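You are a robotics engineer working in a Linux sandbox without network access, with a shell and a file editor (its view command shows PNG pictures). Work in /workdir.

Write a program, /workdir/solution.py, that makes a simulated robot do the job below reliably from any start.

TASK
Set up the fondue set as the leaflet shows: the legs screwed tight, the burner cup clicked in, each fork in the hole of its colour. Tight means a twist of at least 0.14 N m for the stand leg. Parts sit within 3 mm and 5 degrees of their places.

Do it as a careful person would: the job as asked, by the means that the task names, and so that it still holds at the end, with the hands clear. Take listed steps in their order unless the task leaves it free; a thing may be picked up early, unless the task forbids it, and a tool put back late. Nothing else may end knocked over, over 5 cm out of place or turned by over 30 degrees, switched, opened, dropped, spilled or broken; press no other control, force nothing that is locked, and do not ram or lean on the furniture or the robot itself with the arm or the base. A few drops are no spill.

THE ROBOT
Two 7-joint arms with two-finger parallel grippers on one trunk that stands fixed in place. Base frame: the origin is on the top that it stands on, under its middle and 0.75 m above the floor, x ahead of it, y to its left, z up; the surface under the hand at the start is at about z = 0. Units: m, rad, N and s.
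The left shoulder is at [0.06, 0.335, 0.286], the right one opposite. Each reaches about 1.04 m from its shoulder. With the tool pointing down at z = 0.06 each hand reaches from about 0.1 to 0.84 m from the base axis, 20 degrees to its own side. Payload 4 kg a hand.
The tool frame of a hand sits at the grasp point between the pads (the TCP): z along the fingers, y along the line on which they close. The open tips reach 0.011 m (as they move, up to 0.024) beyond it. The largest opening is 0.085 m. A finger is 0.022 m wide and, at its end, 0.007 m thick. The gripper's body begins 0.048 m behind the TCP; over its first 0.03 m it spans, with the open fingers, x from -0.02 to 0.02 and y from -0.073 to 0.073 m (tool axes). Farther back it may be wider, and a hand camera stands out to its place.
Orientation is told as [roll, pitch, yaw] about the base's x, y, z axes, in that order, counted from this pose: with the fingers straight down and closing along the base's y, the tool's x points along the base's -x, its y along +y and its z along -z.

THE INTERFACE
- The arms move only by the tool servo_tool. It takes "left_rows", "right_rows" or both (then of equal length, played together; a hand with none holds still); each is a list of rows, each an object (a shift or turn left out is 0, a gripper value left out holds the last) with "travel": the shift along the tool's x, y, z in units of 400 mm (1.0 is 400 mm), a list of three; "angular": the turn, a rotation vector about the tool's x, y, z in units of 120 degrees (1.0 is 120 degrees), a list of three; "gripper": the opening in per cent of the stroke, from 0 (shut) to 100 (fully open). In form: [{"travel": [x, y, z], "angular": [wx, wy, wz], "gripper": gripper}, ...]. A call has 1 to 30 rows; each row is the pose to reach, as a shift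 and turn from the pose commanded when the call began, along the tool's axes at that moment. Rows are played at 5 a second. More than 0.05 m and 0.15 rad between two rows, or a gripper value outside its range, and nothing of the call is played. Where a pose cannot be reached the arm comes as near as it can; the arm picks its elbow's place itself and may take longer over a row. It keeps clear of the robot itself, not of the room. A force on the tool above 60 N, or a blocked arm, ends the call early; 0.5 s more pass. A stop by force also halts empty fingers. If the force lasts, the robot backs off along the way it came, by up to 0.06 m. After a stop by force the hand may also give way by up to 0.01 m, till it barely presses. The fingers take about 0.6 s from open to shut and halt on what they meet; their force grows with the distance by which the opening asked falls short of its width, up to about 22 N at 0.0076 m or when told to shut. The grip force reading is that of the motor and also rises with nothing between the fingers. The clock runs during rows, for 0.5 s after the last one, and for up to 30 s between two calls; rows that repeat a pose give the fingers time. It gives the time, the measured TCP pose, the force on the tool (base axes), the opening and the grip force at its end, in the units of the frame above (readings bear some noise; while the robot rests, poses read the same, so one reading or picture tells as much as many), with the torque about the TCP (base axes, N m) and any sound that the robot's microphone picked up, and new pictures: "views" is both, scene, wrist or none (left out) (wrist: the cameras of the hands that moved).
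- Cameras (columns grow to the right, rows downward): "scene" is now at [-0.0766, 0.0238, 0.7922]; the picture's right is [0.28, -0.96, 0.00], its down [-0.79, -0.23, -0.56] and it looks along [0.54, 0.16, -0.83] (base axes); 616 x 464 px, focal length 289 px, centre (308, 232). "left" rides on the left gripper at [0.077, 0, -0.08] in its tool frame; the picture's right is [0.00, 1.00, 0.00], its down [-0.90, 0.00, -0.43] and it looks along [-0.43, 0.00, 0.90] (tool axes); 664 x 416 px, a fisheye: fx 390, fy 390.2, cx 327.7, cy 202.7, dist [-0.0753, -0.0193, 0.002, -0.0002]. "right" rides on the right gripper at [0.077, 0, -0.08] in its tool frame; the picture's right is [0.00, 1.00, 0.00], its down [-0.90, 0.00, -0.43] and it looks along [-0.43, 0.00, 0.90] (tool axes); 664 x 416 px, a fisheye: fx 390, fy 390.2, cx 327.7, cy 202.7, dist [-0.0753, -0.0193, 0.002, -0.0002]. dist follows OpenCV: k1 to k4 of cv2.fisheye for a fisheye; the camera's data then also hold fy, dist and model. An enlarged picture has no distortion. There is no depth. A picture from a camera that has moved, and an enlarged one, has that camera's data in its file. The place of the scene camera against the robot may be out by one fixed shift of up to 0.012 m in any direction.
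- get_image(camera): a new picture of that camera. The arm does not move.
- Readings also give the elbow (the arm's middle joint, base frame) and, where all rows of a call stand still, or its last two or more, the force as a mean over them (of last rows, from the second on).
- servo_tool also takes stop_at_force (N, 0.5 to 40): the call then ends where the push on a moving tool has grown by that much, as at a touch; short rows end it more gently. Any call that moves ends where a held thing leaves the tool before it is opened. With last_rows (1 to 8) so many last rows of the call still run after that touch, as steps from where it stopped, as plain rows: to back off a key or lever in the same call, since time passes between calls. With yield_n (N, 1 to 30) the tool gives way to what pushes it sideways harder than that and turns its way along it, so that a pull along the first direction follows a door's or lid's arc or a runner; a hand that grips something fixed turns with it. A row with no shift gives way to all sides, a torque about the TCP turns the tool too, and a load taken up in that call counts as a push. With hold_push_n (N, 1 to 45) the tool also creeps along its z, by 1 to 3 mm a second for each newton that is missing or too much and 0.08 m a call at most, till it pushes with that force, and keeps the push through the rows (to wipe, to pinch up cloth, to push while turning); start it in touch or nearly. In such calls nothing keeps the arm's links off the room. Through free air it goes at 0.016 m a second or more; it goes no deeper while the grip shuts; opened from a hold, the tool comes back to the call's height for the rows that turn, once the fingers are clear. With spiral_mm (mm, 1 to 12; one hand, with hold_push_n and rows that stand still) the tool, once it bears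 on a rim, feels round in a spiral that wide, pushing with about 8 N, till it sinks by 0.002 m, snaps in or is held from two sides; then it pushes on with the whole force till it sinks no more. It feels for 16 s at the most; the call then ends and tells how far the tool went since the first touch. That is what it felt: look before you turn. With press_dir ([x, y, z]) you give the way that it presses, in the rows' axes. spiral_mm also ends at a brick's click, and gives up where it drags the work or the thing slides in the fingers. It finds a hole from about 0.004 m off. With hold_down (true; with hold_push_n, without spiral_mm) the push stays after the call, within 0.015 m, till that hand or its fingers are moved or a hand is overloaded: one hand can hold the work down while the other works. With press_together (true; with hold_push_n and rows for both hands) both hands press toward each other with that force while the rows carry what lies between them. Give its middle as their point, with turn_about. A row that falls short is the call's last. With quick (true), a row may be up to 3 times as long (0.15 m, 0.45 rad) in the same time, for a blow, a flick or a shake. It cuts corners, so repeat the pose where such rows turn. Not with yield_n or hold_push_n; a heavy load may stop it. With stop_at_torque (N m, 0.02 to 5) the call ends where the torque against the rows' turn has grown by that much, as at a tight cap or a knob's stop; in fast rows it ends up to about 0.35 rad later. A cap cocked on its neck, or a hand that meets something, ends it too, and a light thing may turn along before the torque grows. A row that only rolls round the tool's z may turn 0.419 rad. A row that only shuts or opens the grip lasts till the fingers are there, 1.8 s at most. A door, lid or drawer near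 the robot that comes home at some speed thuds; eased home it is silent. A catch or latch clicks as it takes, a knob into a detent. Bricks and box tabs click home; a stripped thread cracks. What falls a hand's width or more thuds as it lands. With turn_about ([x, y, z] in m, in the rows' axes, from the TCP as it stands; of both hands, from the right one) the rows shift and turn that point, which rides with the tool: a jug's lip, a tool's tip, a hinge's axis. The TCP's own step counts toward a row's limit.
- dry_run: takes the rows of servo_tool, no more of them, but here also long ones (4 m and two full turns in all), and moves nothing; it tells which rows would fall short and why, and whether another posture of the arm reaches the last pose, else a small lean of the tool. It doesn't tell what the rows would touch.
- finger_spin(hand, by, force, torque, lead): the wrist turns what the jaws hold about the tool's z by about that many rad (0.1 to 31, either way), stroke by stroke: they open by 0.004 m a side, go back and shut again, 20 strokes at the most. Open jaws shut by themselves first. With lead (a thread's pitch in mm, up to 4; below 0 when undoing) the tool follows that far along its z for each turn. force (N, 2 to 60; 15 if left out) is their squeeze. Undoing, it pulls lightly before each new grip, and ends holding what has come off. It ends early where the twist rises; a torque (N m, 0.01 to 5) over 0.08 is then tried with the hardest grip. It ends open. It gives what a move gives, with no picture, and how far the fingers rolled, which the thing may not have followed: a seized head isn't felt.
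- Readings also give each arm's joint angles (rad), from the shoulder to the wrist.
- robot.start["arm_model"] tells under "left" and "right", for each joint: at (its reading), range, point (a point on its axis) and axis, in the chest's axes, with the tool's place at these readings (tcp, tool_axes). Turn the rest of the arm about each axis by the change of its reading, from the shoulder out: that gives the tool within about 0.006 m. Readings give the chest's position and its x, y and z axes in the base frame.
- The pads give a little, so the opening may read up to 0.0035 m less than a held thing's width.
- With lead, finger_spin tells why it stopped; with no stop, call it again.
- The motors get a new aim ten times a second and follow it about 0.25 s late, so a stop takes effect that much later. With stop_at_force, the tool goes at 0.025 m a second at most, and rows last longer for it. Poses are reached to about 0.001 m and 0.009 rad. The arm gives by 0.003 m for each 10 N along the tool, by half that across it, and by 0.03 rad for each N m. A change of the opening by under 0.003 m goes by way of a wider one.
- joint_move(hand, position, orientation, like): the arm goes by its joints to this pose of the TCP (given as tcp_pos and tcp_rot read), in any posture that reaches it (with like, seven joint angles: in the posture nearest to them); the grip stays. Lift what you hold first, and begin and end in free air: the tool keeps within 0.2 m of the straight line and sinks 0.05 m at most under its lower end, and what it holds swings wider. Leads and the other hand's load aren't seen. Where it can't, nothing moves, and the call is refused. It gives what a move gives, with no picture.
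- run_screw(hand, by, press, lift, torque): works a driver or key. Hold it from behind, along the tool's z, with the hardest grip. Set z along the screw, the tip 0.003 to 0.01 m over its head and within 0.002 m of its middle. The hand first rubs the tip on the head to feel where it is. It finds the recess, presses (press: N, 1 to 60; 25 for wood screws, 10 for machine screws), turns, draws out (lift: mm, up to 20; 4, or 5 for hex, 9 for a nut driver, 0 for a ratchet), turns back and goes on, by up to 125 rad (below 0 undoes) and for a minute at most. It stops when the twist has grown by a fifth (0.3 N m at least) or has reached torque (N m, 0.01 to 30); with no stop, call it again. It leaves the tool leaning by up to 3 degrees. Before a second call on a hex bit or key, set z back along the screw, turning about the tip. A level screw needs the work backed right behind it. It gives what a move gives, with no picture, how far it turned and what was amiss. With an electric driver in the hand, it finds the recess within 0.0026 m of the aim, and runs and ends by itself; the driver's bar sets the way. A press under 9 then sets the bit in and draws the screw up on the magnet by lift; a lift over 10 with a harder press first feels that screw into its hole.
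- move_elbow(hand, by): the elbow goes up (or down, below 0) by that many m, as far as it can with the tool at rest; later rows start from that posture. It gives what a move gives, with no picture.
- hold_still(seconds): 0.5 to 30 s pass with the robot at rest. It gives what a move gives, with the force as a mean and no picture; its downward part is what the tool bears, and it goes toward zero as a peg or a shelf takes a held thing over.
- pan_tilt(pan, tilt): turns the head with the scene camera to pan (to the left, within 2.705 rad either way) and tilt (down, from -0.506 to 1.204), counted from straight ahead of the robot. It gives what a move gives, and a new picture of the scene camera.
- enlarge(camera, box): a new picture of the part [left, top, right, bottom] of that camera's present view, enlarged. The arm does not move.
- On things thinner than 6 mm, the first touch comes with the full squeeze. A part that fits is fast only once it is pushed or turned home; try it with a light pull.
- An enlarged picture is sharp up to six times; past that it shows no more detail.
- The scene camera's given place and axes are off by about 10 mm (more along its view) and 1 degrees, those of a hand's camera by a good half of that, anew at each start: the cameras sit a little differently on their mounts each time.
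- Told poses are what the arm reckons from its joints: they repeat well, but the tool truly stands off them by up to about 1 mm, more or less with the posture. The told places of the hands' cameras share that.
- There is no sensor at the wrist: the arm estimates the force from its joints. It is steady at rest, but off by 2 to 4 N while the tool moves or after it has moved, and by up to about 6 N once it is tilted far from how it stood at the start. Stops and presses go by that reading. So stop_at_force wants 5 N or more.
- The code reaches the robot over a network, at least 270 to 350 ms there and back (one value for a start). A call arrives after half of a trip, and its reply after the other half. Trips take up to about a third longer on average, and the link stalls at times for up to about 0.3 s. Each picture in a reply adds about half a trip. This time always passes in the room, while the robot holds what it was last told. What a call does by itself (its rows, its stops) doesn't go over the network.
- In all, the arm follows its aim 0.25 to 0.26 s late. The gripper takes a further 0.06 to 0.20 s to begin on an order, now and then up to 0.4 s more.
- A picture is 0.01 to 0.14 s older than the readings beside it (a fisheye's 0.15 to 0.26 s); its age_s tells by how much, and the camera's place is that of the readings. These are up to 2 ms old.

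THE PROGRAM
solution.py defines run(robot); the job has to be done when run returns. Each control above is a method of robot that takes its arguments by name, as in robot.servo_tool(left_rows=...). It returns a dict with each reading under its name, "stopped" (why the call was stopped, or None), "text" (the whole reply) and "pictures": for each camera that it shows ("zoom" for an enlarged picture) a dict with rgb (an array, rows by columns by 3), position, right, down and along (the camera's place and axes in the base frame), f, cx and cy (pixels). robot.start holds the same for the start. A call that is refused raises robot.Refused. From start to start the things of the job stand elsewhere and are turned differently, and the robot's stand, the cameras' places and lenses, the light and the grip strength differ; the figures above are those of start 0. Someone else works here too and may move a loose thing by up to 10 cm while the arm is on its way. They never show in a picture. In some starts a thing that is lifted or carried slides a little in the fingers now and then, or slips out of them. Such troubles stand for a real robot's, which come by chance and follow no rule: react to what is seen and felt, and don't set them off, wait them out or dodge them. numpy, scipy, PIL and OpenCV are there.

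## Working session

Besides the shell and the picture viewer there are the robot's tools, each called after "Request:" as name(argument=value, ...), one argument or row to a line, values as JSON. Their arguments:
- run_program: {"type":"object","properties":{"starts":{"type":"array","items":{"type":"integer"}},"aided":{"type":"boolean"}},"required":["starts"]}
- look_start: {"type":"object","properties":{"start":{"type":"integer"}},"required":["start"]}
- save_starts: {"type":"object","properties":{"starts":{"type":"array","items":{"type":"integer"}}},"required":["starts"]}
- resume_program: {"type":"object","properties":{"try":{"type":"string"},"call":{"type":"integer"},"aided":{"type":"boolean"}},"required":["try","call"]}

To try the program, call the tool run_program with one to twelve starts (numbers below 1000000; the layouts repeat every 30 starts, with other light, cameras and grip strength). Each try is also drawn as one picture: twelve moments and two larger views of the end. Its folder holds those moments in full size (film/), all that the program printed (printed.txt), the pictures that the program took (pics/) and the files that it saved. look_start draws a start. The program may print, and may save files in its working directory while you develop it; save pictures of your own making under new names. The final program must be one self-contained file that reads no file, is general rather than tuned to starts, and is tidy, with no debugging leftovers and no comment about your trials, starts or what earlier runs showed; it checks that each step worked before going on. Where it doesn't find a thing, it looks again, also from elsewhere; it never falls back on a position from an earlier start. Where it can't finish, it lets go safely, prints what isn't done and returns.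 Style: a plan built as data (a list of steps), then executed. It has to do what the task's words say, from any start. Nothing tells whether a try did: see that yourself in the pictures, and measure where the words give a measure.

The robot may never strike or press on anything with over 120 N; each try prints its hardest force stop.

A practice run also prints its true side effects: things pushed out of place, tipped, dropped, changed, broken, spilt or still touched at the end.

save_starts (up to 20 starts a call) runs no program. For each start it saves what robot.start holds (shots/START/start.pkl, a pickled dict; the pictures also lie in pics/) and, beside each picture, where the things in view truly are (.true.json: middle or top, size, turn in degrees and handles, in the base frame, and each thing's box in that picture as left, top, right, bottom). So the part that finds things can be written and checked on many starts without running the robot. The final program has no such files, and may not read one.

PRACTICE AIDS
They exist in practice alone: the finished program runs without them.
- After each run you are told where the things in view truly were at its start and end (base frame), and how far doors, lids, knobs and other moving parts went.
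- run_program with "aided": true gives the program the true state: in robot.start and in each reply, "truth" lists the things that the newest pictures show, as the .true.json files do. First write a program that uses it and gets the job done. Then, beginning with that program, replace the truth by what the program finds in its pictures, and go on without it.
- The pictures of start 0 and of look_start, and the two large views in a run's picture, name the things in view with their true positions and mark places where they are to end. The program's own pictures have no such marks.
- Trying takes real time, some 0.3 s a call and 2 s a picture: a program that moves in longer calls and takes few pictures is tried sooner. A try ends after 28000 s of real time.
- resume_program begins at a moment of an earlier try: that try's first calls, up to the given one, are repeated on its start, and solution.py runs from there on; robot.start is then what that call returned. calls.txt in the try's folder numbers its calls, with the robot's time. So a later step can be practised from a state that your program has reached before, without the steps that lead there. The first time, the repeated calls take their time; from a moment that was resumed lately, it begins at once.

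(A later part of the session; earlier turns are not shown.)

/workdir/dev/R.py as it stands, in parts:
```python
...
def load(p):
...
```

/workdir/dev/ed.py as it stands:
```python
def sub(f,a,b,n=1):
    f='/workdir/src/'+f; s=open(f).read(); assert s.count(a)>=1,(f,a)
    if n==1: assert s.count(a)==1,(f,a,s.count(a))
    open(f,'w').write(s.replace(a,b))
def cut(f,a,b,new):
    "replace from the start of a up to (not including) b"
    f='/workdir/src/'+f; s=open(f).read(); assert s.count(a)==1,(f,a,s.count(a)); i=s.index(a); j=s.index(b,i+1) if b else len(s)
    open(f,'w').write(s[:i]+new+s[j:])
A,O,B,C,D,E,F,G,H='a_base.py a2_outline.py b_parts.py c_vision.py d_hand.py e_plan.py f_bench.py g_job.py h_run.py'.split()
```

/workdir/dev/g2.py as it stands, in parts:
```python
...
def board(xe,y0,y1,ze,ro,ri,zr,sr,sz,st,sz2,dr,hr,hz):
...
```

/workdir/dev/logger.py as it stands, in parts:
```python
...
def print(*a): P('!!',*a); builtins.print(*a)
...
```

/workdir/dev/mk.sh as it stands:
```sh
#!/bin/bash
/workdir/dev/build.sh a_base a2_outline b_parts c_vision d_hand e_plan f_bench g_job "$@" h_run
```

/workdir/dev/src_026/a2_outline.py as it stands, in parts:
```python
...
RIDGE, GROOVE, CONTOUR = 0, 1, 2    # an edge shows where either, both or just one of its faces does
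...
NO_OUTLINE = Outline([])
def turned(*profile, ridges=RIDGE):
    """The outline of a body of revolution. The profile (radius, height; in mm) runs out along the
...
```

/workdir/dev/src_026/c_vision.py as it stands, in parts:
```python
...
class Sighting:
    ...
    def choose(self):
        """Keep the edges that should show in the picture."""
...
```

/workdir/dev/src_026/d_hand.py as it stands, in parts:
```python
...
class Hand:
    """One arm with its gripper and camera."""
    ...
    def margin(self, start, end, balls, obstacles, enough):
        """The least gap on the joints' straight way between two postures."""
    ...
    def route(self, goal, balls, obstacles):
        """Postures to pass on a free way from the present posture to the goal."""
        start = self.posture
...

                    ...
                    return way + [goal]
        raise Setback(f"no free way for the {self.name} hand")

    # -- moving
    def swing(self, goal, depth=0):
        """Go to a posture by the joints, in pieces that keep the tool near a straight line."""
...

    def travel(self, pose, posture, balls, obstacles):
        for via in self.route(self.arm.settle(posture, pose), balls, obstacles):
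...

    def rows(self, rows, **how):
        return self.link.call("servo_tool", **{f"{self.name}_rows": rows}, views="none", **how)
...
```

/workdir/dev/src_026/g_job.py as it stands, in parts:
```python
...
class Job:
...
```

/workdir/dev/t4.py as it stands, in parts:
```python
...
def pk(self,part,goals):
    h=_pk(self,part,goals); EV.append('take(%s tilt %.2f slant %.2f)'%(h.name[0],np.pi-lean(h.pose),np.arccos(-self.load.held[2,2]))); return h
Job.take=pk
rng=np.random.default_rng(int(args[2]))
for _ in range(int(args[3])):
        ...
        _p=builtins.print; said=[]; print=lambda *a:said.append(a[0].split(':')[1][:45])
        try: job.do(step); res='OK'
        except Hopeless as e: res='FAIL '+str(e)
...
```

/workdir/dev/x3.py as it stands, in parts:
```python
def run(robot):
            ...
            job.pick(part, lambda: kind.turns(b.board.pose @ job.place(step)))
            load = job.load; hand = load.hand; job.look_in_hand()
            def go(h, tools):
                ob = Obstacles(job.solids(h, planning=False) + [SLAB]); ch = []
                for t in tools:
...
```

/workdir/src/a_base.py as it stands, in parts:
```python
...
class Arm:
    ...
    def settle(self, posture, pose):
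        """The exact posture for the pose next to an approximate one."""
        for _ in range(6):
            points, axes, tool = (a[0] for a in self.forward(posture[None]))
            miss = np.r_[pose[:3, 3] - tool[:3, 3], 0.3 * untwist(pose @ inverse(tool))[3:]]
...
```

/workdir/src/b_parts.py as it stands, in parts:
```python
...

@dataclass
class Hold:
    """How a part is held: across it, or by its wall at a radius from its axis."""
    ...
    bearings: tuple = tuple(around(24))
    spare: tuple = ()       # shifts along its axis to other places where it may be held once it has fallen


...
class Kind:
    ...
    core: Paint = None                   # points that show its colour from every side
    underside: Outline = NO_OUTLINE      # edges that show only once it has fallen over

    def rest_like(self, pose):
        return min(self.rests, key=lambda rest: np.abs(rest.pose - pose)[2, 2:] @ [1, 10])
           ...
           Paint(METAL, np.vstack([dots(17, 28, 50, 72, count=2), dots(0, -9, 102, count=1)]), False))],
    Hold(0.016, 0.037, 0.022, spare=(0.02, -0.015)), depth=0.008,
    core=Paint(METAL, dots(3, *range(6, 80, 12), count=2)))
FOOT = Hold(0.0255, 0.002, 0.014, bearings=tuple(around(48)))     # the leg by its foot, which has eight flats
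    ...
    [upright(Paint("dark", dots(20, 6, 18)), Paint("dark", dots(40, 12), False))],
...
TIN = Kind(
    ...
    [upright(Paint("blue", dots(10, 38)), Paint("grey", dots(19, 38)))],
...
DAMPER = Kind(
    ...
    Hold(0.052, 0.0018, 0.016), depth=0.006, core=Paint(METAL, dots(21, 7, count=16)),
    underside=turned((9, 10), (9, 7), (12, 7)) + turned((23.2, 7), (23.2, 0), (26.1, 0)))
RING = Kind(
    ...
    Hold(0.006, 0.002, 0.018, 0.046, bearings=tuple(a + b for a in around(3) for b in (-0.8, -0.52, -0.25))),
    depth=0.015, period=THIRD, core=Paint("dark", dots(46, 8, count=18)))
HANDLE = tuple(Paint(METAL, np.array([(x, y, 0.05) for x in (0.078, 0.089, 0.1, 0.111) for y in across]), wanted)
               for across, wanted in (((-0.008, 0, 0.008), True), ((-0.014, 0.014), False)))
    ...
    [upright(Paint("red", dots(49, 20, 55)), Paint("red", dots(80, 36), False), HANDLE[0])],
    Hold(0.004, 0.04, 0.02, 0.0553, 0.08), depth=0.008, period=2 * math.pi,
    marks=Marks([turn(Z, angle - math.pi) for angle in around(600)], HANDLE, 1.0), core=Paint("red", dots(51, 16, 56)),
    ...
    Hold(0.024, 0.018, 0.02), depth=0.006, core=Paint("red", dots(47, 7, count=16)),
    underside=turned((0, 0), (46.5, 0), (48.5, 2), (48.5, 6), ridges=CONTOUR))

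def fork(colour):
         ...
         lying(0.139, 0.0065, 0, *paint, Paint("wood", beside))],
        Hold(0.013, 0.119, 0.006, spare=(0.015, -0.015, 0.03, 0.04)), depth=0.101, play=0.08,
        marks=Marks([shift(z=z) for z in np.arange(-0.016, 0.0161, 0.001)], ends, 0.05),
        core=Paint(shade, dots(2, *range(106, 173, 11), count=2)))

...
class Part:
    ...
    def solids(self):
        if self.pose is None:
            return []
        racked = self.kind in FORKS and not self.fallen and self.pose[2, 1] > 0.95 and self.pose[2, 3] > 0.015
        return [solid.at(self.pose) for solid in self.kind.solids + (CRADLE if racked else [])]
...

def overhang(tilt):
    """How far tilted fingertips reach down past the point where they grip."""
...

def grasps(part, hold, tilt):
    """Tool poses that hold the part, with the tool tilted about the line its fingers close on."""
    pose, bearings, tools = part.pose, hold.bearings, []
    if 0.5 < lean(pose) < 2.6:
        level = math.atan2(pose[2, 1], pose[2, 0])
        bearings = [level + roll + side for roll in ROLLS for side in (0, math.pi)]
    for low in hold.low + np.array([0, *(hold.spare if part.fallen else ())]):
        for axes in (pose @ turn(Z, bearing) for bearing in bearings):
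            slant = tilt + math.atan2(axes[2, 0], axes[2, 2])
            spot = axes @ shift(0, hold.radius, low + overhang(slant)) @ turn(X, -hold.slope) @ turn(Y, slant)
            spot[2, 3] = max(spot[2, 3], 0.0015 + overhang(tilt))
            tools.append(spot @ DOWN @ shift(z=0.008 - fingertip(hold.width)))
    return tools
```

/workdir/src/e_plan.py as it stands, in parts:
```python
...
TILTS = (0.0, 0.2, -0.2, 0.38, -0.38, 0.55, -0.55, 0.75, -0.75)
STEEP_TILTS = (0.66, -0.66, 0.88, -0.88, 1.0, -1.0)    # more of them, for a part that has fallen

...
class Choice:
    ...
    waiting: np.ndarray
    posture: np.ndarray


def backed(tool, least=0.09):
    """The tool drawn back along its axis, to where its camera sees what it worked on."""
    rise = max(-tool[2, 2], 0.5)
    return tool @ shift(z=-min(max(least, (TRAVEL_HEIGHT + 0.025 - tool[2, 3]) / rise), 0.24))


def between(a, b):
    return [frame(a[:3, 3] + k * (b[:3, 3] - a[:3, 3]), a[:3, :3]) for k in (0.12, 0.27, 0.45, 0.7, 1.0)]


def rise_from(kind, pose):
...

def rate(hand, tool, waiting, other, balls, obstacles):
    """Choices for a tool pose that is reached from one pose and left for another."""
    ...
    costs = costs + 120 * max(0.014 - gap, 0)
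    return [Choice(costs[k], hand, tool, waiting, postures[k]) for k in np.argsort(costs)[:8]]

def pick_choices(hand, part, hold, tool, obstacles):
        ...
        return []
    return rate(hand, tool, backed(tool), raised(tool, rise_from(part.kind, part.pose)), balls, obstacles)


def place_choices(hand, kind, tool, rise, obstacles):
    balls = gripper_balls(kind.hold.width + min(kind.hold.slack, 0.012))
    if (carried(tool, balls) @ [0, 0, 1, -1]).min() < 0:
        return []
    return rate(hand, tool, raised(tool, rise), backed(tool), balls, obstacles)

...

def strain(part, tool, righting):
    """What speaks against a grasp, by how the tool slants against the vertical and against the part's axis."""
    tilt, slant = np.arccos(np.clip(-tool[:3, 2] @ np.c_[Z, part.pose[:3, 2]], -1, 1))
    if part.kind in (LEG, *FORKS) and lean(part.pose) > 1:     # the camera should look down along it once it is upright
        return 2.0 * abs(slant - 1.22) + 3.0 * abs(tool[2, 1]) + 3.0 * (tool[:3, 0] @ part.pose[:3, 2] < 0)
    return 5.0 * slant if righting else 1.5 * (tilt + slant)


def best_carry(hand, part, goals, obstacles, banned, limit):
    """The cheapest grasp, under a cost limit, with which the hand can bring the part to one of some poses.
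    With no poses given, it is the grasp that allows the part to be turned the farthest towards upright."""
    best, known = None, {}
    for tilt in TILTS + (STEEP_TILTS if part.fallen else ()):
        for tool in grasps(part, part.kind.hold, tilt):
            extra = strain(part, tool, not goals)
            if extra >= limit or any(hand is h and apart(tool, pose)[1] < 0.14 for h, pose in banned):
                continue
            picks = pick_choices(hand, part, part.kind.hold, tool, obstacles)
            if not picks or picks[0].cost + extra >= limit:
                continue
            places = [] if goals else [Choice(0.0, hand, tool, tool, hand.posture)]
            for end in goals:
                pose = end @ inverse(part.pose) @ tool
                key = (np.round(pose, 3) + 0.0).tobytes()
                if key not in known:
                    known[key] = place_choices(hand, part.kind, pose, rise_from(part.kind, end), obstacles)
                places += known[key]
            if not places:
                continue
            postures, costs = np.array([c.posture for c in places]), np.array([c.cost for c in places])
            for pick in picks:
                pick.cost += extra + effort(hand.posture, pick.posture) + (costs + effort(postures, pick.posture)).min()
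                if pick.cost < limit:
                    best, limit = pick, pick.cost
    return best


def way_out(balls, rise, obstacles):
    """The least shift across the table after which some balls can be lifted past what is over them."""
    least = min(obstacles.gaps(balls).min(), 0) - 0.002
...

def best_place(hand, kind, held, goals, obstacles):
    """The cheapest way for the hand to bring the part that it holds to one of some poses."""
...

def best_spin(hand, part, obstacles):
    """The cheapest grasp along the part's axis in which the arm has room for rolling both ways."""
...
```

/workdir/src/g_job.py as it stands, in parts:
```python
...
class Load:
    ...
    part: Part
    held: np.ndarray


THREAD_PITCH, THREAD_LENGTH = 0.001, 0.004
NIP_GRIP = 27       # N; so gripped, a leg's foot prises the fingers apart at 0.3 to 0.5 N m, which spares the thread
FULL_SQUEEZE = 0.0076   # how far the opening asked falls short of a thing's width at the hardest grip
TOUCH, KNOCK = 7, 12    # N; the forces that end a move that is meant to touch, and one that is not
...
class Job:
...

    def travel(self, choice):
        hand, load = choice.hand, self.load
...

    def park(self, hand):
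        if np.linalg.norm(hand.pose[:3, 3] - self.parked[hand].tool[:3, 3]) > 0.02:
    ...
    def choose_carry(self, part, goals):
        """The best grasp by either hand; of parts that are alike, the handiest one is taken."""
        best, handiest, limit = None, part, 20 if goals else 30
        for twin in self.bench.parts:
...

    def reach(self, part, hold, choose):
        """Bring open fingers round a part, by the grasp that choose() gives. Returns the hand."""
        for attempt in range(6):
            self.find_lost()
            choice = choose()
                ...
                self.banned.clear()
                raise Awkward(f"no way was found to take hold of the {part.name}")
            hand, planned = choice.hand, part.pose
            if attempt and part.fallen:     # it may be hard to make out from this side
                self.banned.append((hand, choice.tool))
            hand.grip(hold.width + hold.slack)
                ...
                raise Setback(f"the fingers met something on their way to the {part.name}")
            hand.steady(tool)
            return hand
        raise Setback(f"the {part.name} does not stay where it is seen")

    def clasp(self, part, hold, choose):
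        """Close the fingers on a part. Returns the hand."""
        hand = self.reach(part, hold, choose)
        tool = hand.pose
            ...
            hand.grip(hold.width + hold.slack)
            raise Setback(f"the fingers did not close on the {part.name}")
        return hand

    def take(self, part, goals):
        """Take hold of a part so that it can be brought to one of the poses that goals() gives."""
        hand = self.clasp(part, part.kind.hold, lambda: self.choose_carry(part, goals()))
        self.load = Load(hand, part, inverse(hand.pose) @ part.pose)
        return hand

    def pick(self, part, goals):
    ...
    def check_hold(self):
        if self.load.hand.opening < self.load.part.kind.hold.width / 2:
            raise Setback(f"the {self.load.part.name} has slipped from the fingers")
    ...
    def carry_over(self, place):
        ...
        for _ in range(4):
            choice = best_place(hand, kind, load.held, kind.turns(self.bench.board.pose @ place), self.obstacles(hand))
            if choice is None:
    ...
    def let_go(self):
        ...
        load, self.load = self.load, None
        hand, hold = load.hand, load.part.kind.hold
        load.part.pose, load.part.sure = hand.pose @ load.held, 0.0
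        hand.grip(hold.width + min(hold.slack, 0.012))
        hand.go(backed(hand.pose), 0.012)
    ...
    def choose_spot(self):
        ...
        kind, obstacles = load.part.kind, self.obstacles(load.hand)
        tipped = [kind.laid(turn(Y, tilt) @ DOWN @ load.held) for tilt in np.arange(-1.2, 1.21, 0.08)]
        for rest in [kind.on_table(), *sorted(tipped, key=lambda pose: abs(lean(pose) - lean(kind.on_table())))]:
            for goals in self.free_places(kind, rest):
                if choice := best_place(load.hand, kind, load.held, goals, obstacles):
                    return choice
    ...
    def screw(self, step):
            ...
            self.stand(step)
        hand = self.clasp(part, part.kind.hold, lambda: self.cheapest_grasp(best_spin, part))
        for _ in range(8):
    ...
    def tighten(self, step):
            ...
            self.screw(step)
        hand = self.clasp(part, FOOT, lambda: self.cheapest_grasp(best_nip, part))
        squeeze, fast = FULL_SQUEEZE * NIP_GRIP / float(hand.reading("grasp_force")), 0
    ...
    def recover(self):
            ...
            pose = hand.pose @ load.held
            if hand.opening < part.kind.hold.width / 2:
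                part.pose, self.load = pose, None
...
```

```bash
cd /workdir/dev; cat > /tmp/e3.py <<'EOF'
from ed import *
sub(B,'''    spare: tuple = ()       # shifts along its axis to other places where it may be held once it has fallen
''','''    bite: float = 0.008     # how far the fingertips reach past the point where they grip

    def overhang(self, tilt):
        return self.bite * abs(math.cos(tilt)) + 0.009 * abs(math.sin(tilt))

    def loosened(self):
        """The opening at which the fingers let go."""
        return self.width + min(self.slack, 0.012)
''')
sub(B,'''    underside: Outline = NO_OUTLINE      # edges that show only once it has fallen over
''','''    underside: Outline = NO_OUTLINE      # edges that show only once it has fallen over
    spares: tuple = ()                   # other holds, for when it has fallen
''')
sub(B,'''Hold(0.016, 0.037, 0.022, spare=(0.02, -0.015)), depth=0.008,
    core=Paint(METAL, dots(3, *range(6, 80, 12), count=2)))''','''Hold(0.016, 0.037, 0.022), depth=0.008, core=Paint(METAL, dots(3, *range(6, 80, 12), count=2)),
    spares=[Hold(0.016, low, 0.007) for low in (0.022, 0.037, 0.06)])''')
sub(B,'''Hold(0.056, 0.007, 0.016, spare=(0.008,)), depth=0.004, core=Paint("dark", dots(23, 4, 20)))''',
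'''Hold(0.056, 0.007, 0.016), depth=0.004, core=Paint("dark", dots(23, 4, 20)),
    spares=[Hold(0.056, low, 0.007) for low in (0, 0.014)] + [Hold(0.0049, 0.012, 0.01, 0.0255)])''')
sub(B,'''Hold(0.045, 0.024, 0.016, spare=(-0.018,)), depth=0.021, core=Paint("blue grey", dots(18, 7, 31)))''',
'''Hold(0.045, 0.024, 0.016), depth=0.021, core=Paint("blue grey", dots(18, 7, 31)),
    spares=[Hold(0.045, low, 0.007) for low in (-0.002, 0.011, 0.024)])''')
sub(B,'''    underside=turned((9, 10), (9, 7), (12, 7)) + turned((23.2, 7), (23.2, 0), (26.1, 0)))''',
'''    underside=turned((9, 10), (9, 7), (12, 7)) + turned((23.2, 7), (23.2, 0), (26.1, 0)),
    spares=[Hold(0.052, low, 0.007) for low in (-0.008, 0.0018)] + [Hold(0.024, 0.0115, 0.008)])''')
sub(B,'''core=Paint("dark", dots(46, 8, count=18)))
HANDLE''','''core=Paint("dark", dots(46, 8, count=18)),
    spares=[Hold(0.006, low, 0.008, 0.046) for low in (-0.008, 0.002, 0.008)])
HANDLE''')
sub(B,'Hold(0.004, 0.04, 0.02, 0.0553, 0.08)','Hold(0.004, 0.04, 0.02, 0.0547, 0.08)')
sub(B,'''    underside=turned((0, 0), (46.5, 0), (48.5, 2), (48.5, 6), ridges=CONTOUR))''',
'''    underside=turned((0, 0), (46.5, 0), (48.5, 2), (48.5, 6), ridges=CONTOUR),
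    spares=[Hold(0.024, 0.022, 0.008), Hold(0.009, 0.0045, 0.014, 0.034, math.pi / 2)])''')
sub(B,'Hold(0.013, 0.119, 0.006, spare=(0.015, -0.015, 0.03, 0.04))','Hold(0.013, 0.119, 0.006)')
sub(B,'''        core=Paint(shade, dots(2, *range(106, 173, 11), count=2)))''','''        core=Paint(shade, dots(2, *range(106, 173, 11), count=2)),
        spares=[Hold(0.013, low, 0.005, bite=bite) for low in (0.104, 0.122, 0.14, 0.158) for bite in (0.008, 0.004)]
        + [Hold(0.0034, low, 0.008, bite=0.005) for low in (0.035, 0.058)])''')
cut(B,'def overhang(tilt):',None,'''def grasps(part, hold, tilt):
    """Tool poses that hold the part, with the tool tilted about the line its fingers close on."""
    pose, bearings, tools = part.pose, hold.bearings, []
    if 0.5 < lean(pose) < 2.6 and hold.slope < 1:
        level = math.atan2(pose[2, 1], pose[2, 0])
        bearings = [level + roll + side for roll in ROLLS for side in (0, math.pi)]
    for bearing in bearings:
        end = pose @ turn(Z, bearing) @ shift(0, hold.radius, hold.low) @ turn(X, -hold.slope)
        slant = tilt + math.atan2(end[2, 0], end[2, 2])
        spot = end @ shift(z=hold.overhang(slant)) @ turn(Y, slant)
        spot[2, 3] = max(spot[2, 3], 0.0015 + hold.overhang(tilt))
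        tools.append(spot @ DOWN @ shift(z=hold.bite - fingertip(hold.width)))
    return tools
''')

sub(E,'(0.66, -0.66, 0.88, -0.88, 1.0, -1.0)','(0.66, -0.66, 0.88, -0.88, 1.02, -1.02, 1.15, -1.15, 1.3, -1.3)')
sub(E,'''    posture: np.ndarray

''','''    posture: np.ndarray
    hold: Hold = None


@dataclass
class Load:
    """A part in a hand, and its pose in the tool's axes."""
    hand: Hand
    part: Part
    hold: Hold
    held: np.ndarray

''')
cut(G,'''@dataclass
class Load:''','THREAD_PITCH, THREAD','')
sub(E,'def rate(hand, tool, waiting, other, balls, obstacles):','def rate(hand, hold, tool, waiting, other, balls, obstacles):')
sub(E,'Choice(costs[k], hand, tool, waiting, postures[k])','Choice(costs[k], hand, tool, waiting, postures[k], hold)')
sub(E,'return rate(hand, tool, backed(tool), raised(','return rate(hand, hold, tool, backed(tool), raised(')
sub(E,'''def place_choices(hand, kind, tool, rise, obstacles):
    balls = gripper_balls(kind.hold.width + min(kind.hold.slack, 0.012))''','''def place_choices(hand, hold, tool, rise, obstacles):
    balls = gripper_balls(hold.loosened())''')
sub(E,'return rate(hand, tool, raised(tool, rise)','return rate(hand, hold, tool, raised(tool, rise)')
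cut(E,'def strain(','def way_out(','''def strain(part, tool, righting):
    """What speaks against a grasp, by how the tool slants against the vertical and against the part's axis."""
    tilt, slant = np.arccos(np.clip(-tool[:3, 2] @ np.c_[Z, part.pose[:3, 2]], -1, 1))
    camera_under = tool[:3, 0] @ part.pose[:3, 2] < 0     # once the part is upright
    if part.kind in (LEG, *FORKS) and lean(part.pose) > 1:
        return 2.0 * abs(slant - 1.22) + 3.0 * abs(tool[2, 1]) + 3.0 * camera_under
    return 5.0 * slant + 2.0 * camera_under if righting else 1.5 * (tilt + slant)


def best_carry(hand, part, goals, obstacles, banned, limit):
    """The cheapest grasp, under a cost limit, with which the hand can bring the part to one of some poses.
    With no poses given, it is the grasp that allows the part to be turned the farthest towards upright."""
    kind, best, known = part.kind, None, {}
    holds, tilts = ([kind.hold, *kind.spares], TILTS + STEEP_TILTS) if part.fallen else ([kind.hold], TILTS)
    for hold, tool in ((hold, tool) for hold in holds for tilt in tilts for tool in grasps(part, hold, tilt)):
        extra = strain(part, tool, not goals) + 3.0 * (hold is not kind.hold)
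        if extra >= limit or any(hand is h and apart(tool, pose)[1] < 0.14 for h, pose in banned):
            continue
        picks = pick_choices(hand, part, hold, tool, obstacles)
        if not picks or picks[0].cost + extra >= limit:
            continue
        places = [] if goals else [Choice(0.0, hand, tool, tool, hand.posture)]
        for end in goals:
            pose = end @ inverse(part.pose) @ tool
            key = hold.loosened(), (np.round(pose, 3) + 0.0).tobytes()
            if key not in known:
                known[key] = place_choices(hand, hold, pose, rise_from(kind, end), obstacles)
            places += known[key]
        if not places:
            continue
        postures, costs = np.array([c.posture for c in places]), np.array([c.cost for c in places])
        for pick in picks:
            pick.cost += extra + effort(hand.posture, pick.posture) + (costs + effort(postures, pick.posture)).min()
            if pick.cost < limit:
                best, limit = pick, pick.cost
    return best


''')
cut(E,'def best_place(','def best_spin(','''def best_place(load, goals, obstacles):
    """The cheapest way for a hand to bring the part that it holds to one of some poses."""
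    rise = rise_from(load.part.kind, goals[0])
    return cheapest([choice for goal in goals
                     for choice in place_choices(load.hand, load.hold, goal @ inverse(load.held), rise, obstacles)])


''')
sub(G,'20 if goals else 30','20 if goals else 40')
sub(G,'''    def reach(self, part, hold, choose):
        """Bring open fingers round a part, by the grasp that choose() gives. Returns the hand."""''','''    def reach(self, part, choose):
        """Bring open fingers round a part, by the grasp that choose() gives. Returns the hand and its hold."""''')
sub(G,'hand, planned = choice.hand, part.pose','hand, hold, planned = choice.hand, choice.hold, part.pose')
sub(G,'''            hand.steady(tool)
            return hand
''','''            hand.steady(tool)
            return hand, hold
''')
sub(G,'''    def clasp(self, part, hold, choose):
        """Close the fingers on a part. Returns the hand."""
        hand = self.reach(part, hold, choose)''','''    def clasp(self, part, choose):
        """Close the fingers on a part."""
        hand, hold = self.reach(part, choose)''')
sub(G,'''did not close on the {part.name}")
        return hand
''','''did not close on the {part.name}")
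        return Load(hand, part, hold, inverse(hand.pose) @ part.pose)
''')
sub(G,'''        hand = self.clasp(part, part.kind.hold, lambda: self.choose_carry(part, goals()))
        self.load = Load(hand, part, inverse(hand.pose) @ part.pose)
        return hand
''','''        self.load = self.clasp(part, lambda: self.choose_carry(part, goals()))
        return self.load.hand
''')
sub(G,'if self.load.hand.opening < self.load.part.kind.hold.width / 2:','if self.load.slipped():')
sub(G,'if hand.opening < part.kind.hold.width / 2:','if load.slipped():')
sub(E,'''    held: np.ndarray

''','''    held: np.ndarray

    def slipped(self):
        return self.hand.opening < self.hold.width / 2

''')
sub(G,'''        hand, hold = load.hand, load.part.kind.hold
        load.part.pose, load.part.sure = hand.pose @ load.held, 0.0
        hand.grip(hold.width + min(hold.slack, 0.012))''','''        hand = load.hand
        load.part.pose, load.part.sure = hand.pose @ load.held, 0.0
        hand.grip(load.hold.loosened())''')
sub(G,'best_place(hand, kind, load.held, kind.turns(self.bench.board.pose @ place), self.obstacles(hand))','best_place(load, kind.turns(self.bench.board.pose @ place), self.obstacles(hand))')
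sub(G,'best_place(load.hand, kind, load.held, goals, obstacles)','best_place(load, goals, obstacles)')
sub(G,'hand = self.clasp(part, part.kind.hold, lambda: self.cheapest_grasp(best_spin, part))','hand = self.clasp(part, lambda: self.cheapest_grasp(best_spin, part)).hand')
sub(G,'hand = self.clasp(part, FOOT, lambda: self.cheapest_grasp(best_nip, part))','hand = self.clasp(part, lambda: self.cheapest_grasp(best_nip, part)).hand')
sub(G,'''        tipped = [kind.laid(turn(Y, tilt) @ DOWN @ load.held) for tilt in np.arange(-1.2, 1.21, 0.08)]
''','''        tipped = [kind.laid(turn(axis, tilt) @ DOWN @ load.held)
                  for axis in (Y, X) for tilt in np.arange(-1.2, 1.21, 0.08)]
''')
EOF
PYTHONPATH=. python3 /tmp/e3.py; sed -i 's/^def reach(self,part,hold,choose).*/def reach(self,part,choose): r=_r(self,part,choose); CUR[0]=r[1]; return r/' t3.py; ./mk.sh logger
sed -i "s/EV.append('take(%s tilt %.2f slant %.2f)'%(h.name\[0\],/EV.append('take(%s %s tilt %.2f slant %.2f)'%(h.name[0],[id(x) for x in [part.kind.hold,*part.kind.spares]].index(id(self.load.hold)),/" t4.py
export OMP_NUM_THREADS=1 OPENBLAS_NUM_THREADS=1; (timeout 560 python3 t4.py a 1 2 all > /tmp/a.txt 2>&1 &  timeout 560 python3 t4.py b 2 2 all > /tmp/b.txt 2>&1; wait); cat /tmp/a.txt /tmp/b.txt | sed 's/no way was found to take hold of/NOWAY/g' | cut -c1-260
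```

```text
14 burner cup 90 [  7.0 -74.0  18.0] OK | take(l 0 tilt 0.71 slant 0.91) down 0 (tool 0.91) take(r 0 tilt 0.00 slant 0.00) down 0 (tool 0.00) [] t 162 cpu 10
15 burner cup 180 [ -61.0 -136.0   18.0] FAIL it failed too often |  [' NOWAY the burner ', ' NOWAY the burner '] t 50 cpu 104
13 fuel tin 90 [-159.0  -69.0    0.0] OK | take(r 0 tilt 0.00 slant 1.57) down 21 (tool 1.20) take(l 0 tilt 0.00 slant 0.00) down 0 (tool 0.00) [] t 183 cpu 16
23 fuel tin 180 [-61.0 -16.0  18.0] OK | take(l 1 tilt 1.02 slant 2.12) down 57 (tool 1.12) take(l 0 tilt 0.33 slant 1.77) down 33 (tool 1.20) take(l 0 tilt 0.00 slant 0.00) down 0 (tool 0.00) [] t 315 cpu 31
8 damper 149 [-152.0 -120.0    0.0] OK | take(r 0 tilt 0.66 slant 1.94) down 43 (tool 1.20) take(l 0 tilt 0.00 slant 0.00) down 0 (tool 0.00) [] t 210 cpu 8
16 damper 180 [-93.0 -80.0  18.0] FAIL it failed too often | take(l 0 tilt 0.20 slant 2.94) down 104 (tool 1.12) take(r 0 tilt 0.75 slant 2.39) [' no free way for the right hand.', ' no free way for the right hand.'] t 181 cpu 34
26 pot ring 180 [-48.0  84.0  18.0] OK | take(r 0 tilt 0.38 slant 2.76) down 89 (tool 1.20) take(l 0 tilt 0.75 slant 2.39) down 68 (tool 1.20) take(l 0 tilt 0.00 slant 0.00) down 0 (tool 0.00) [] t 313 cpu 16
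5 crock 70 [-62.0 221.0   0.0] OK | take(r 0 tilt 0.32 slant 1.01) down 0 (tool 1.01) [] t 110 cpu 2
29 pot 86 [ 41.0 198.0   0.0] OK | take(l 0 tilt 0.66 slant 0.84) down 0 (tool 0.84) take(l 0 tilt 0.08 slant 0.08) down 0 (tool 0.08) [] t 160 cpu 2
8 first leg 93.6 [-89.0 -10.0  18.0] OK | take(r 3 tilt 0.41 slant 1.25) down 0 (tool 1.25) [] t 113 cpu 5
28 third leg 93.6 [-89.0  69.0  18.0] OK | take(l 0 tilt 0.55 slant 1.08) down 0 (tool 1.08) [] t 102 cpu 1
24 red fork 90 [ -55.0 -329.0    0.0] OK | take(r 10 tilt 0.38 slant 1.19) down 91 (tool 0.40) take(r 0 tilt 0.38 slant 1.19) down 0 (tool 1.19) [] t 228 cpu 17
22 purple fork 90 [ -18.0 -279.0    0.0] OK | take(r 0 tilt 0.38 slant 1.19) down 0 (tool 1.19) [] t 105 cpu 2
5 lid 147 [ -31.0 -326.0    0.0] FAIL it failed too often |  [' NOWAY the lid.', ' NOWAY the lid.'] t 64 cpu 36
/workdir/dev/t4.py:22: RuntimeWarning: invalid value encountered in arccos
  h=_pk(self,part,goals); EV.append('take(%s %s tilt %.2f slant %.2f)'%(h.name[0],[id(x) for x in [part.kind.hold,*part.kind.spares]].index(id(self.load.hold)),np.pi-lean(h.pose),np.arccos(-self.load.held[2,2]))); return h
2 burner cup 90 [-108.0 -274.0    0.0] OK | take(r 0 tilt 0.67 slant 0.91) down 0 (tool 0.91) take(l 0 tilt 0.00 slant nan) down 0 (tool 0.00) [] t 156 cpu 10
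24 burner cup 180 [-293.0 -335.0    0.0] OK | take(l 0 tilt 0.75 slant 2.39) down 68 (tool 1.20) take(l 0 tilt 0.00 slant 0.00) down 0 (tool 0.00) [] t 217 cpu 17
2 fuel tin 90 [ -19.0 -130.0   18.0] FAIL it failed too often |  [' NOWAY the fuel ti', ' NOWAY the fuel ti'] t 47 cpu 65
12 fuel tin 180 [-241.0  -92.0    0.0] OK | take(r 0 tilt 0.75 slant 2.39) down 68 (tool 1.20) take(r 0 tilt 0.71 slant 0.91) down 0 (tool 0.91) take(l 0 tilt 0.00 slant 0.00) down 0 (tool 0.00) [] t 277 cpu 38
21 damper 149 [ -16.0 -142.0   18.0] FAIL it failed too often |  [' NOWAY the damper.', ' NOWAY the damper.'] t 48 cpu 108
17 damper 180 [29.0 46.0 18.0] OK | take(l 1 tilt 0.88 slant 2.26) down 65 (tool 1.12) take(r 0 tilt 0.00 slant 0.00) down 0 (tool 0.00) [] t 202 cpu 18
/workdir/dev/t4.py:22: RuntimeWarning: invalid value encountered in arccos
  h=_pk(self,part,goals); EV.append('take(%s %s tilt %.2f slant %.2f)'%(h.name[0],[id(x) for x in [part.kind.hold,*part.kind.spares]].index(id(self.load.hold)),np.pi-lean(h.pose),np.arccos(-self.load.held[2,2]))); return h
25 burner cup 90 [-111.0 -276.0    0.0] OK | take(l 0 tilt 0.65 slant 1.02) down 0 (tool 1.02) take(r 0 tilt 0.00 slant nan) down 0 (tool 0.00) [] t 184 cpu 14
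7 burner cup 180 [-227.0  -90.0    0.0] OK | take(r 0 tilt 0.75 slant 2.39) down 68 (tool 1.20) take(l 0 tilt 0.00 slant 0.00) down 0 (tool 0.00) [] t 225 cpu 24
20 fuel tin 90 [-102.0 -166.0   18.0] FAIL it failed too often |  [' NOWAY the fuel ti', ' NOWAY the fuel ti'] t 53 cpu 66
20 fuel tin 180 [-156.0 -241.0    0.0] OK | take(r 0 tilt 0.55 slant 2.59) down 80 (tool 1.20) take(l 0 tilt 0.33 slant 1.77) down 33 (tool 1.20) take(r 0 tilt 0.00 slant 0.00) down 0 (tool 0.00) [] t 320 cpu 31
15 damper 149 [-150.0 -156.0    0.0] OK | take(r 1 tilt 0.71 slant 2.95) down 101 (tool 1.20) take(r 0 tilt 0.75 slant 2.39) down 68 (tool 1.20) take(l 0 tilt 0.00 slant 0.00) down 0 (tool 0.00) [] t 291 cpu 20
20 damper 180 [-165.0  -41.0    0.0] FAIL it failed too often | take(r 0 tilt 0.75 slant 2.39) [' no free way for the right hand.', ' no free way for the right hand.'] t 91 cpu 23
3 pot ring 180 [-88.0 180.0   0.0] OK | take(r 0 tilt 0.66 slant 2.48) down 73 (tool 1.20) take(r 0 tilt 0.00 slant 0.00) down 0 (tool 0.00) [] t 206 cpu 13
22 crock 70 [  8.0 207.0   0.0] OK | take(l 0 tilt 0.40 slant 0.84) down 0 (tool 0.84) [] t 106 cpu 4
16 pot 86 [51.0 77.0 18.0] OK | take(l 0 tilt 0.79 slant 0.77) down 0 (tool 0.77) [] t 110 cpu 1
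28 first leg 93.6 [-30.0 -96.0  18.0] OK | take(l 2 tilt 0.38 slant 1.25) down 0 (tool 1.25) [] t 101 cpu 3
11 third leg 93.6 [-112.0  128.0    0.0] OK | take(l 1 tilt 0.66 slant 0.97) down 0 (tool 0.97) [] t 108 cpu 2
18 red fork 90 [ -74.0 -310.0    0.0] OK | take(r 2 tilt 0.38 slant 1.19) down 0 (tool 1.19) [] t 114 cpu 4
4 purple fork 90 [ -17.0 -302.0    0.0] OK | take(r 0 tilt 0.38 slant 1.19) down 0 (tool 1.19) [] t 109 cpu 1
28 lid 147 [  76.0 -487.0    0.0] FAIL it failed too often |  [' NOWAY the lid.', ' NOWAY the lid.'] t 59 cpu 27
13 burner cup 90 [-139.0 -287.0    0.0] OK | take(l 0 tilt 0.20 slant 1.37) down 14 (tool 1.12) take(l 0 tilt 0.00 slant 0.00) down 0 (tool 0.00) [] t 203 cpu 11
26 burner cup 180 [  7.0 -37.0  18.0] OK | take(l 0 tilt 0.38 slant 2.76) down 89 (tool 1.20) take(l 0 tilt 0.74 slant 0.91) down 0 (tool 0.91) take(l 0 tilt 0.00 slant nan) down 0 (tool 0.00) [] t 272 cpu 33
18 fuel tin 90 [  -9.0 -166.0   18.0] FAIL it failed too often |  [' NOWAY the fuel ti', ' NOWAY the fuel ti'] t 55 cpu 90
2 fuel tin 180 [-224.0  -89.0    0.0] OK | take(r 0 tilt 0.75 slant 2.39) down 68 (tool 1.20) take(r 0 tilt 0.67 slant 0.91) down 0 (tool 0.91) take(l 0 tilt 0.00 slant 0.00) down 0 (tool 0.00) [] t 278 cpu 36
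10 damper 149 [  18.0 -150.0   18.0] FAIL it failed too often |  [' NOWAY the damper.', ' NOWAY the damper.'] t 51 cpu 101
7 damper 180 [-182.0 -174.0    0.0] OK | take(r 0 tilt 0.75 slant 2.39) down 68 (tool 1.20) take(l 0 tilt 0.00 slant 0.00) down 0 (tool 0.00) [] t 231 cpu 18
```

```bash
cd /workdir/dev; cat > /tmp/tl.py <<'EOF'
import sys; sys.argv=['x','a']
exec(open('/workdir/dev/t3.py').read())
pose=shift(.3,.3)@LID.laid(turn(X,np.radians(147))); part=Part('lid',LID,pose,fallen=True); hold=LID.spares[1]
balls=gripper_balls(hold.width+hold.slack); own=Obstacles(part.solids()); tb=Obstacles([TABLE])
for t in grasps(part,hold,0): builtins.print(t[:3,3]*1e3,'%.2f'%(np.pi-lean(t)),[round(o.gaps(carried(t,balls)).min()*1e3,1) for o in (own,tb)])
EOF
python3 /tmp/tl.py
```

```text
[300.0 254.1  64.6] 0.99 [np.float64(7.0), np.float64(35.2)]
[288.6 253.6  64.9] 0.99 [np.float64(7.0), np.float64(35.6)]
[277.3 256.3  63.2] 0.99 [np.float64(7.0), np.float64(33.8)]
[267.5 262.0  59.5] 0.99 [np.float64(7.0), np.float64(30.1)]
[260.3 270.1  54.2] 0.99 [np.float64(7.0), np.float64(24.8)]
[256.8 279.6  48.1] 0.99 [np.float64(7.0), np.float64(18.7)]
[257.0 289.3  41.8] 0.99 [np.float64(6.0), np.float64(12.4)]
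[256.8 299.0  35.5] 0.99 [np.float64(4.2), np.float64(6.1)]
[260.3 308.5  29.3] 0.99 [np.float64(-3.5), np.float64(-0.1)]
[267.5 316.6  24.0] 0.99 [np.float64(-15.4), np.float64(-5.4)]
[277.3 322.3  20.3] 0.99 [np.float64(-23.5), np.float64(-9.1)]
[288.6 325.0  18.6] 0.99 [np.float64(-27.6), np.float64(-10.8)]
[300.0 324.5  18.9] 0.99 [np.float64(-28.5), np.float64(-10.5)]
[311.4 325.0  18.6] 0.99 [np.float64(-27.6), np.float64(-10.8)]
[322.7 322.3  20.3] 0.99 [np.float64(-23.5), np.float64(-9.1)]
[332.5 316.6  24.0] 0.99 [np.float64(-15.4), np.float64(-5.4)]
[339.7 308.5  29.3] 0.99 [np.float64(-3.5), np.float64(-0.1)]
[343.2 299.0  35.5] 0.99 [np.float64(4.2), np.float64(6.1)]
[343.0 289.3  41.8] 0.99 [np.float64(6.0), np.float64(12.4)]
[343.2 279.6  48.1] 0.99 [np.float64(7.0), np.float64(18.7)]
[339.7 270.1  54.2] 0.99 [np.float64(7.0), np.float64(24.8)]
[332.5 262.0  59.5] 0.99 [np.float64(7.0), np.float64(30.1)]
[322.7 256.3  63.2] 0.99 [np.float64(7.0), np.float64(33.8)]
[311.4 253.6  64.9] 0.99 [np.float64(7.0), np.float64(35.6)]
```

```bash
cd /workdir/dev; cat > /tmp/patch.py <<'EOF'
_rt=Hand.route
def rt(self,goal,balls,obstacles):
    try: return _rt(self,goal,balls,obstacles)
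    except Setback:
        np.set_printoptions(precision=2)
        builtins.print('ROUTE',self.posture,goal,[self.margin(q,q,balls,obstacles,-1) for q in (self.posture,goal)],self.margin(self.posture,goal,balls,obstacles,-1),self.arm.forward(np.array([self.posture,goal]))[2][:,:3,3].round(3).tolist())
        pickle.dump((self.posture,goal,balls,obstacles.__dict__,self.name,self.link.robot.start),open('/tmp/route.pk','wb')); sys.exit()
Hand.route=rt
EOF
sed 's#^rng=np.random#exec(open("/tmp/patch.py").read())\nrng=np.random#' t4.py > /tmp/t4p.py; export OMP_NUM_THREADS=1 OPENBLAS_NUM_THREADS=1; (timeout 500 python3 /tmp/t4p.py a 5 6 damper > /tmp/a.txt 2>&1 &  timeout 400 python3 t4.py b 2 10 lid > /tmp/b.txt 2>&1; wait); cat /tmp/a.txt /tmp/b.txt | sed 's/no way was found to take hold of/NOWAY/g' | grep -v 'Warning\|h=_pk' | cut -c1-300
```

```text
20 damper 149 [-70.0 -15.0  18.0] OK | take(l 0 tilt 0.20 slant 2.40) down 69 (tool 1.20) take(r 0 tilt 0.00 slant 0.00) down 0 (tool 0.00) [] t 201 cpu 14
24 damper 180 [-179.0 -182.0    0.0] OK | take(l 0 tilt 0.55 slant 2.59) down 80 (tool 1.20) take(l 0 tilt 0.66 slant 2.48) down 73 (tool 1.20) take(r 0 tilt 0.00 slant 0.00) down 0 (tool 0.00) [] t 330 cpu 41
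7 damper 149 [-87.0 -20.0  18.0] OK | take(r 0 tilt 0.88 slant 1.72) down 35 (tool 1.12) take(l 0 tilt 0.00 slant 0.00) down 0 (tool 0.00) [] t 210 cpu 20
29 damper 180 [ -35.0 -142.0   18.0] FAIL it failed too often |  [' NOWAY the damper.', ' NOWAY the damper.'] t 52 cpu 115
10 damper 149 [  65.0 -113.0   18.0] OK | take(l 0 tilt 0.39 slant 2.99) down 107 (tool 1.12) take(l 0 tilt 0.75 slant 2.39) down 68 (tool 1.20) take(l 0 tilt 0.00 slant 0.00) down 0 (tool 0.00) [] t 344 cpu 36
6 damper 180 [ -85.0 -273.0    0.0] OK | take(r 0 tilt 0.66 slant 2.48) down 73 (tool 1.20) take(r 0 tilt 0.00 slant 0.00) down 0 (tool 0.00) [] t 184 cpu 13
10 damper 149 [ 193.0 -388.0    0.0] OK | take(r 0 tilt 0.66 slant 1.94) down 43 (tool 1.20) take(r 0 tilt 0.00 slant 0.00) down 0 (tool 0.00) [] t 205 cpu 9
19 damper 180 [  74.0 -310.0    0.0] FAIL it failed too often |  [' NOWAY the damper.', ' NOWAY the damper.'] t 59 cpu 97
20 damper 149 [-191.0  -48.0    0.0] OK | take(r 0 tilt 0.55 slant 2.05) down 49 (tool 1.20) take(l 0 tilt 0.00 slant 0.00) down 0 (tool 0.00) [] t 215 cpu 13
29 damper 180 [ -78.0 -129.0   18.0] FAIL it failed too often |  [' NOWAY the damper.', ' NOWAY the damper.'] t 55 cpu 113
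25 lid 147 [  29.0 -458.0    0.0] OK | take(l 2 tilt 1.09 slant 1.57) down 21 (tool 1.20) take(l 0 tilt 0.00 slant 0.00) down 0 (tool 0.00) [] t 204 cpu 8
7 lid 147 [-118.0 -470.0    0.0] FAIL it failed too often |  [' NOWAY the lid.', ' NOWAY the lid.'] t 54 cpu 35
20 lid 147 [-130.0 -282.0    0.0] FAIL it failed too often |  [' NOWAY the lid.', ' NOWAY the lid.'] t 58 cpu 45
20 lid 147 [-178.0 -307.0    0.0] OK | take(r 2 tilt 1.01 slant 1.57) down 21 (tool 1.20) take(l 0 tilt 0.00 slant 0.00) down 0 (tool 0.00) [] t 216 cpu 9
15 lid 147 [ -19.0 -302.0    0.0] FAIL it failed too often |  [' NOWAY the lid.', ' NOWAY the lid.'] t 56 cpu 37
20 lid 147 [ -61.0 -136.0   18.0] FAIL it failed too often |  [' NOWAY the lid.', ' NOWAY the lid.'] t 50 cpu 42
4 lid 147 [  76.0 -582.0    0.0] OK | take(r 2 tilt 0.99 slant 1.57) down 30 (tool 1.04) take(l 0 tilt 0.00 slant 0.00) down 0 (tool 0.00) [] t 205 cpu 8
3 lid 147 [-193.0 -276.0    0.0] OK | take(r 2 tilt 0.99 slant 1.57) down 26 (tool 1.12) take(r 0 tilt 0.00 slant 0.00) down 0 (tool 0.00) [] t 198 cpu 8
22 lid 147 [  91.0 -414.0    0.0] FAIL it failed too often |  [' NOWAY the lid.', ' NOWAY the lid.'] t 58 cpu 34
11 lid 147 [  29.0 -221.0    0.0] FAIL it failed too often |  [' NOWAY the lid.', ' NOWAY the lid.'] t 57 cpu 36
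```

```bash
cd /workdir/dev; export OMP_NUM_THREADS=1 OPENBLAS_NUM_THREADS=1; sed -i "s/^        try: job.do(step); res='OK'/        if len(args)>5 and args[5] not in f'{s} {name} {ln}': continue\n        try: job.do(step); res='OK'/" t4.py /tmp/t4p.py; timeout 500 python3 /tmp/t4p.py a 2 1 all "20 damper 180" 2>&1 | tail -3 | cut -c1-600
```

```text
ROUTE [ 1.22  0.70 -0.00  1.63  0.09  1.55  0.09] [ 2.48  1.03  0.71  1.61  0.54  1.20 -2.24] [np.float64(0.03989994125184171), np.float64(0.026720195195307557)] -0.09301668383232917 [[0.184, -0.066, 0.163], [0.102, 0.127, 0.17]]
```

```bash
cd /workdir/dev; cat > /tmp/tr.py <<'EOF'
import sys; sys.argv=['x','a']
exec(open('/workdir/dev/t3.py').read())
q0,goal,balls,od,name,start=pickle.load(open('/tmp/route.pk','rb')); ob=Obstacles([MAST]); ob.__dict__.update(od)
m=M(globals(),start); job=Job(m,PLAN); h=[h for h in job.hands if h.name==name][0]
def setq(q): job.link.readings=dict(job.link.readings,**{name+'_joint angles':q.tolist()})
setq(q0); pk=resting(h,Obstacles([MAST])); hub=h.arm.settle(pk.posture,pk.tool); t0=time.process_time()
builtins.print(h.route(hub,balls,ob),time.process_time()-t0); setq(hub); builtins.print(h.route(goal,balls,ob),time.process_time()-t0)
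EOF
OMP_NUM_THREADS=1 python3 /tmp/tr.py 2>&1 | tail -3
```

```text
                                                                                            ~~~~~~~^^^^^^^^^^^^^^^
  File "<string>", line 1087, in route
Setback: no free way for the right hand
```

```bash
cd /workdir/dev; cat >> /tmp/tr.py <<'EOF'
EOF
sed -i '$d' /tmp/tr.py; cat >> /tmp/tr.py <<'EOF'
np.set_printoptions(precision=3)
B=builtins.print
B(hub)
for a,b in ((q0,hub),(hub,goal)):
    setq(a)
    try: B(h.route(b,balls,ob),time.process_time()-t0)
    except Setback as e: B(e,time.process_time()-t0)
T=h.arm.forward(goal[None])[2][0]; B(T)
for z in (0,.05,.1,.16,.25,.35):
    q=h.arm.settle(goal,raised(T,z)); B(z,q,h.margin(q,q,balls,ob,-1))
EOF
OMP_NUM_THREADS=1 python3 /tmp/tr.py 2>&1 | tail -15
```

```text
[ 0.000 -0.229  0.005  1.296 -0.003  1.075  0.005]
[array([ 0.000, -0.229,  0.005,  1.296, -0.003,  1.075,  0.005])] 0.010525600000000024
no free way for the right hand 2.134210609
[[ 0.362  0.000  0.932  0.102]
 [-0.000 -1.000  0.000  0.127]
 [ 0.932  0.000 -0.362  0.170]
 [ 0.000  0.000  0.000  1.000]]
0 [ 2.477  1.035  0.713  1.614  0.536  1.199 -2.242] 0.026720195195307557
0.05 [ 2.492  0.942  0.742  1.606  0.568  1.262 -2.178] 0.026900971579120254
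0.1 [ 2.506  0.856  0.769  1.580  0.601  1.333 -2.107] 0.020168538134924127
0.16 [ 2.520  0.765  0.799  1.523  0.640  1.426 -2.013] 0.007468178887945806
0.25 [ 2.531  0.658  0.838  1.385  0.697  1.571 -1.849] -0.008890079003519694
0.35 [ 2.512  0.595  0.877  1.149  0.752  1.728 -1.619] -0.022658625307495184
```

```bash
cd /workdir/dev; cat > /tmp/e4.py <<'EOF'
from ed import *
sub(D,'''on a free way from the present posture to the goal."""''','''on a free way from the present posture to the goal; none if no way is found."""''')
sub(D,'''        raise Setback(f"no free way for the {self.name} hand")
''','''        return []
''')
cut(D,'    def travel(self, pose, posture','    def rows(','')
cut(G,'    def travel(self, choice):','    def park(','''    def route(self, choice):
        hand, load = choice.hand, self.load
        balls, without = gripper_balls(hand.opening), []
        if load and load.hand is hand:
            balls, without = np.vstack([balls, carried(load.held, load.part.kind.balls())]), [load.part]
        obstacles = Obstacles(self.solids(hand, *without, planning=False) + [SLAB])
        return hand.route(hand.arm.settle(choice.posture, choice.waiting), balls, obstacles)

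    def travel(self, choice):
        hand = choice.hand
        if np.abs(hand.posture - choice.posture).max() < 0.25 and apart(hand.pose, choice.waiting)[0] < 0.02:
            hand.go(choice.waiting)
        elif way := self.route(choice):
            for posture in way:
                hand.swing(posture)
        else:
            raise Setback(f"no free way for the {hand.name} hand")

''')
sub(G,'if choice := best_place(load, goals, obstacles):','if (choice := best_place(load, goals, obstacles)) and self.route(choice):')
sub(G,'''        for attempt in range(6):
            self.find_lost()''','''        for _ in range(6):
            self.find_lost()''')
sub(G,'''            if attempt and part.fallen:     # it may be hard to make out from this side
''','''            if part.fallen:     # should it not work from this side, the next attempt takes another
''')
EOF
PYTHONPATH=. python3 /tmp/e4.py; ./mk.sh logger; export OMP_NUM_THREADS=1 OPENBLAS_NUM_THREADS=1; (timeout 500 python3 t4.py a 2 1 all "20 damper 180" > /tmp/a.txt 2>&1 & timeout 500 python3 t4.py b 1 1 all "16 damper 180" > /tmp/b.txt 2>&1; wait); cat /tmp/a.txt /tmp/b.txt | cut -c1-400; sed -n 1,200p t_drop2.py
```

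```text
20 damper 180 [-165.0  -41.0    0.0] OK | take(r 0 tilt 0.75 slant 2.39) down 68 (tool 1.20) take(l 0 tilt 0.00 slant 0.00) down 0 (tool 0.00) [] t 203 cpu 22
16 damper 180 [-93.0 -80.0  18.0] OK | take(l 0 tilt 0.20 slant 2.94) down 104 (tool 1.12) take(r 0 tilt 0.75 slant 2.39) down 68 (tool 1.20) take(l 0 tilt 0.00 slant 0.00) down 0 (tool 0.00) [] t 296 cpu 36
from C import *
from C import _TN
ims=[]
def tr(c,part):
    name=_TN.get(part.kind.name,part.kind.name.replace(' fork',' fondue fork'))
    ts=[t for t in c[4] or [] if t['name']==name]
    return max(ts,key=lambda t:t['tilt']-10*np.linalg.norm(np.array(t['centre'])-c[3][2])) if ts else None
if __name__=='__main__':
  for rn in sys.argv[1:]:
    r=Run(rn)
    for c in r.all('locate'):
        b,a,t=r.case(c); pics,part,at=a; t=tr(c,part)
        if not t or t['centre'][2]<-.1: continue
        pt=np.array(t['centre']); print(rn,c[1],part.name,t)
        for p in pics[:1]:
            px=p.spots(np.array([pt]))[0].astype(int); half=int(.11*p.focal/np.linalg.norm(p.pose[:3,3]-pt))
            ims.append(np.pad(p.rgb,((999,999),(999,999),(0,0)))[px[1]+999-half:px[1]+999+half,px[0]+999-half:px[0]+999+half])
  save(ims,cols=5,size=340)
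```

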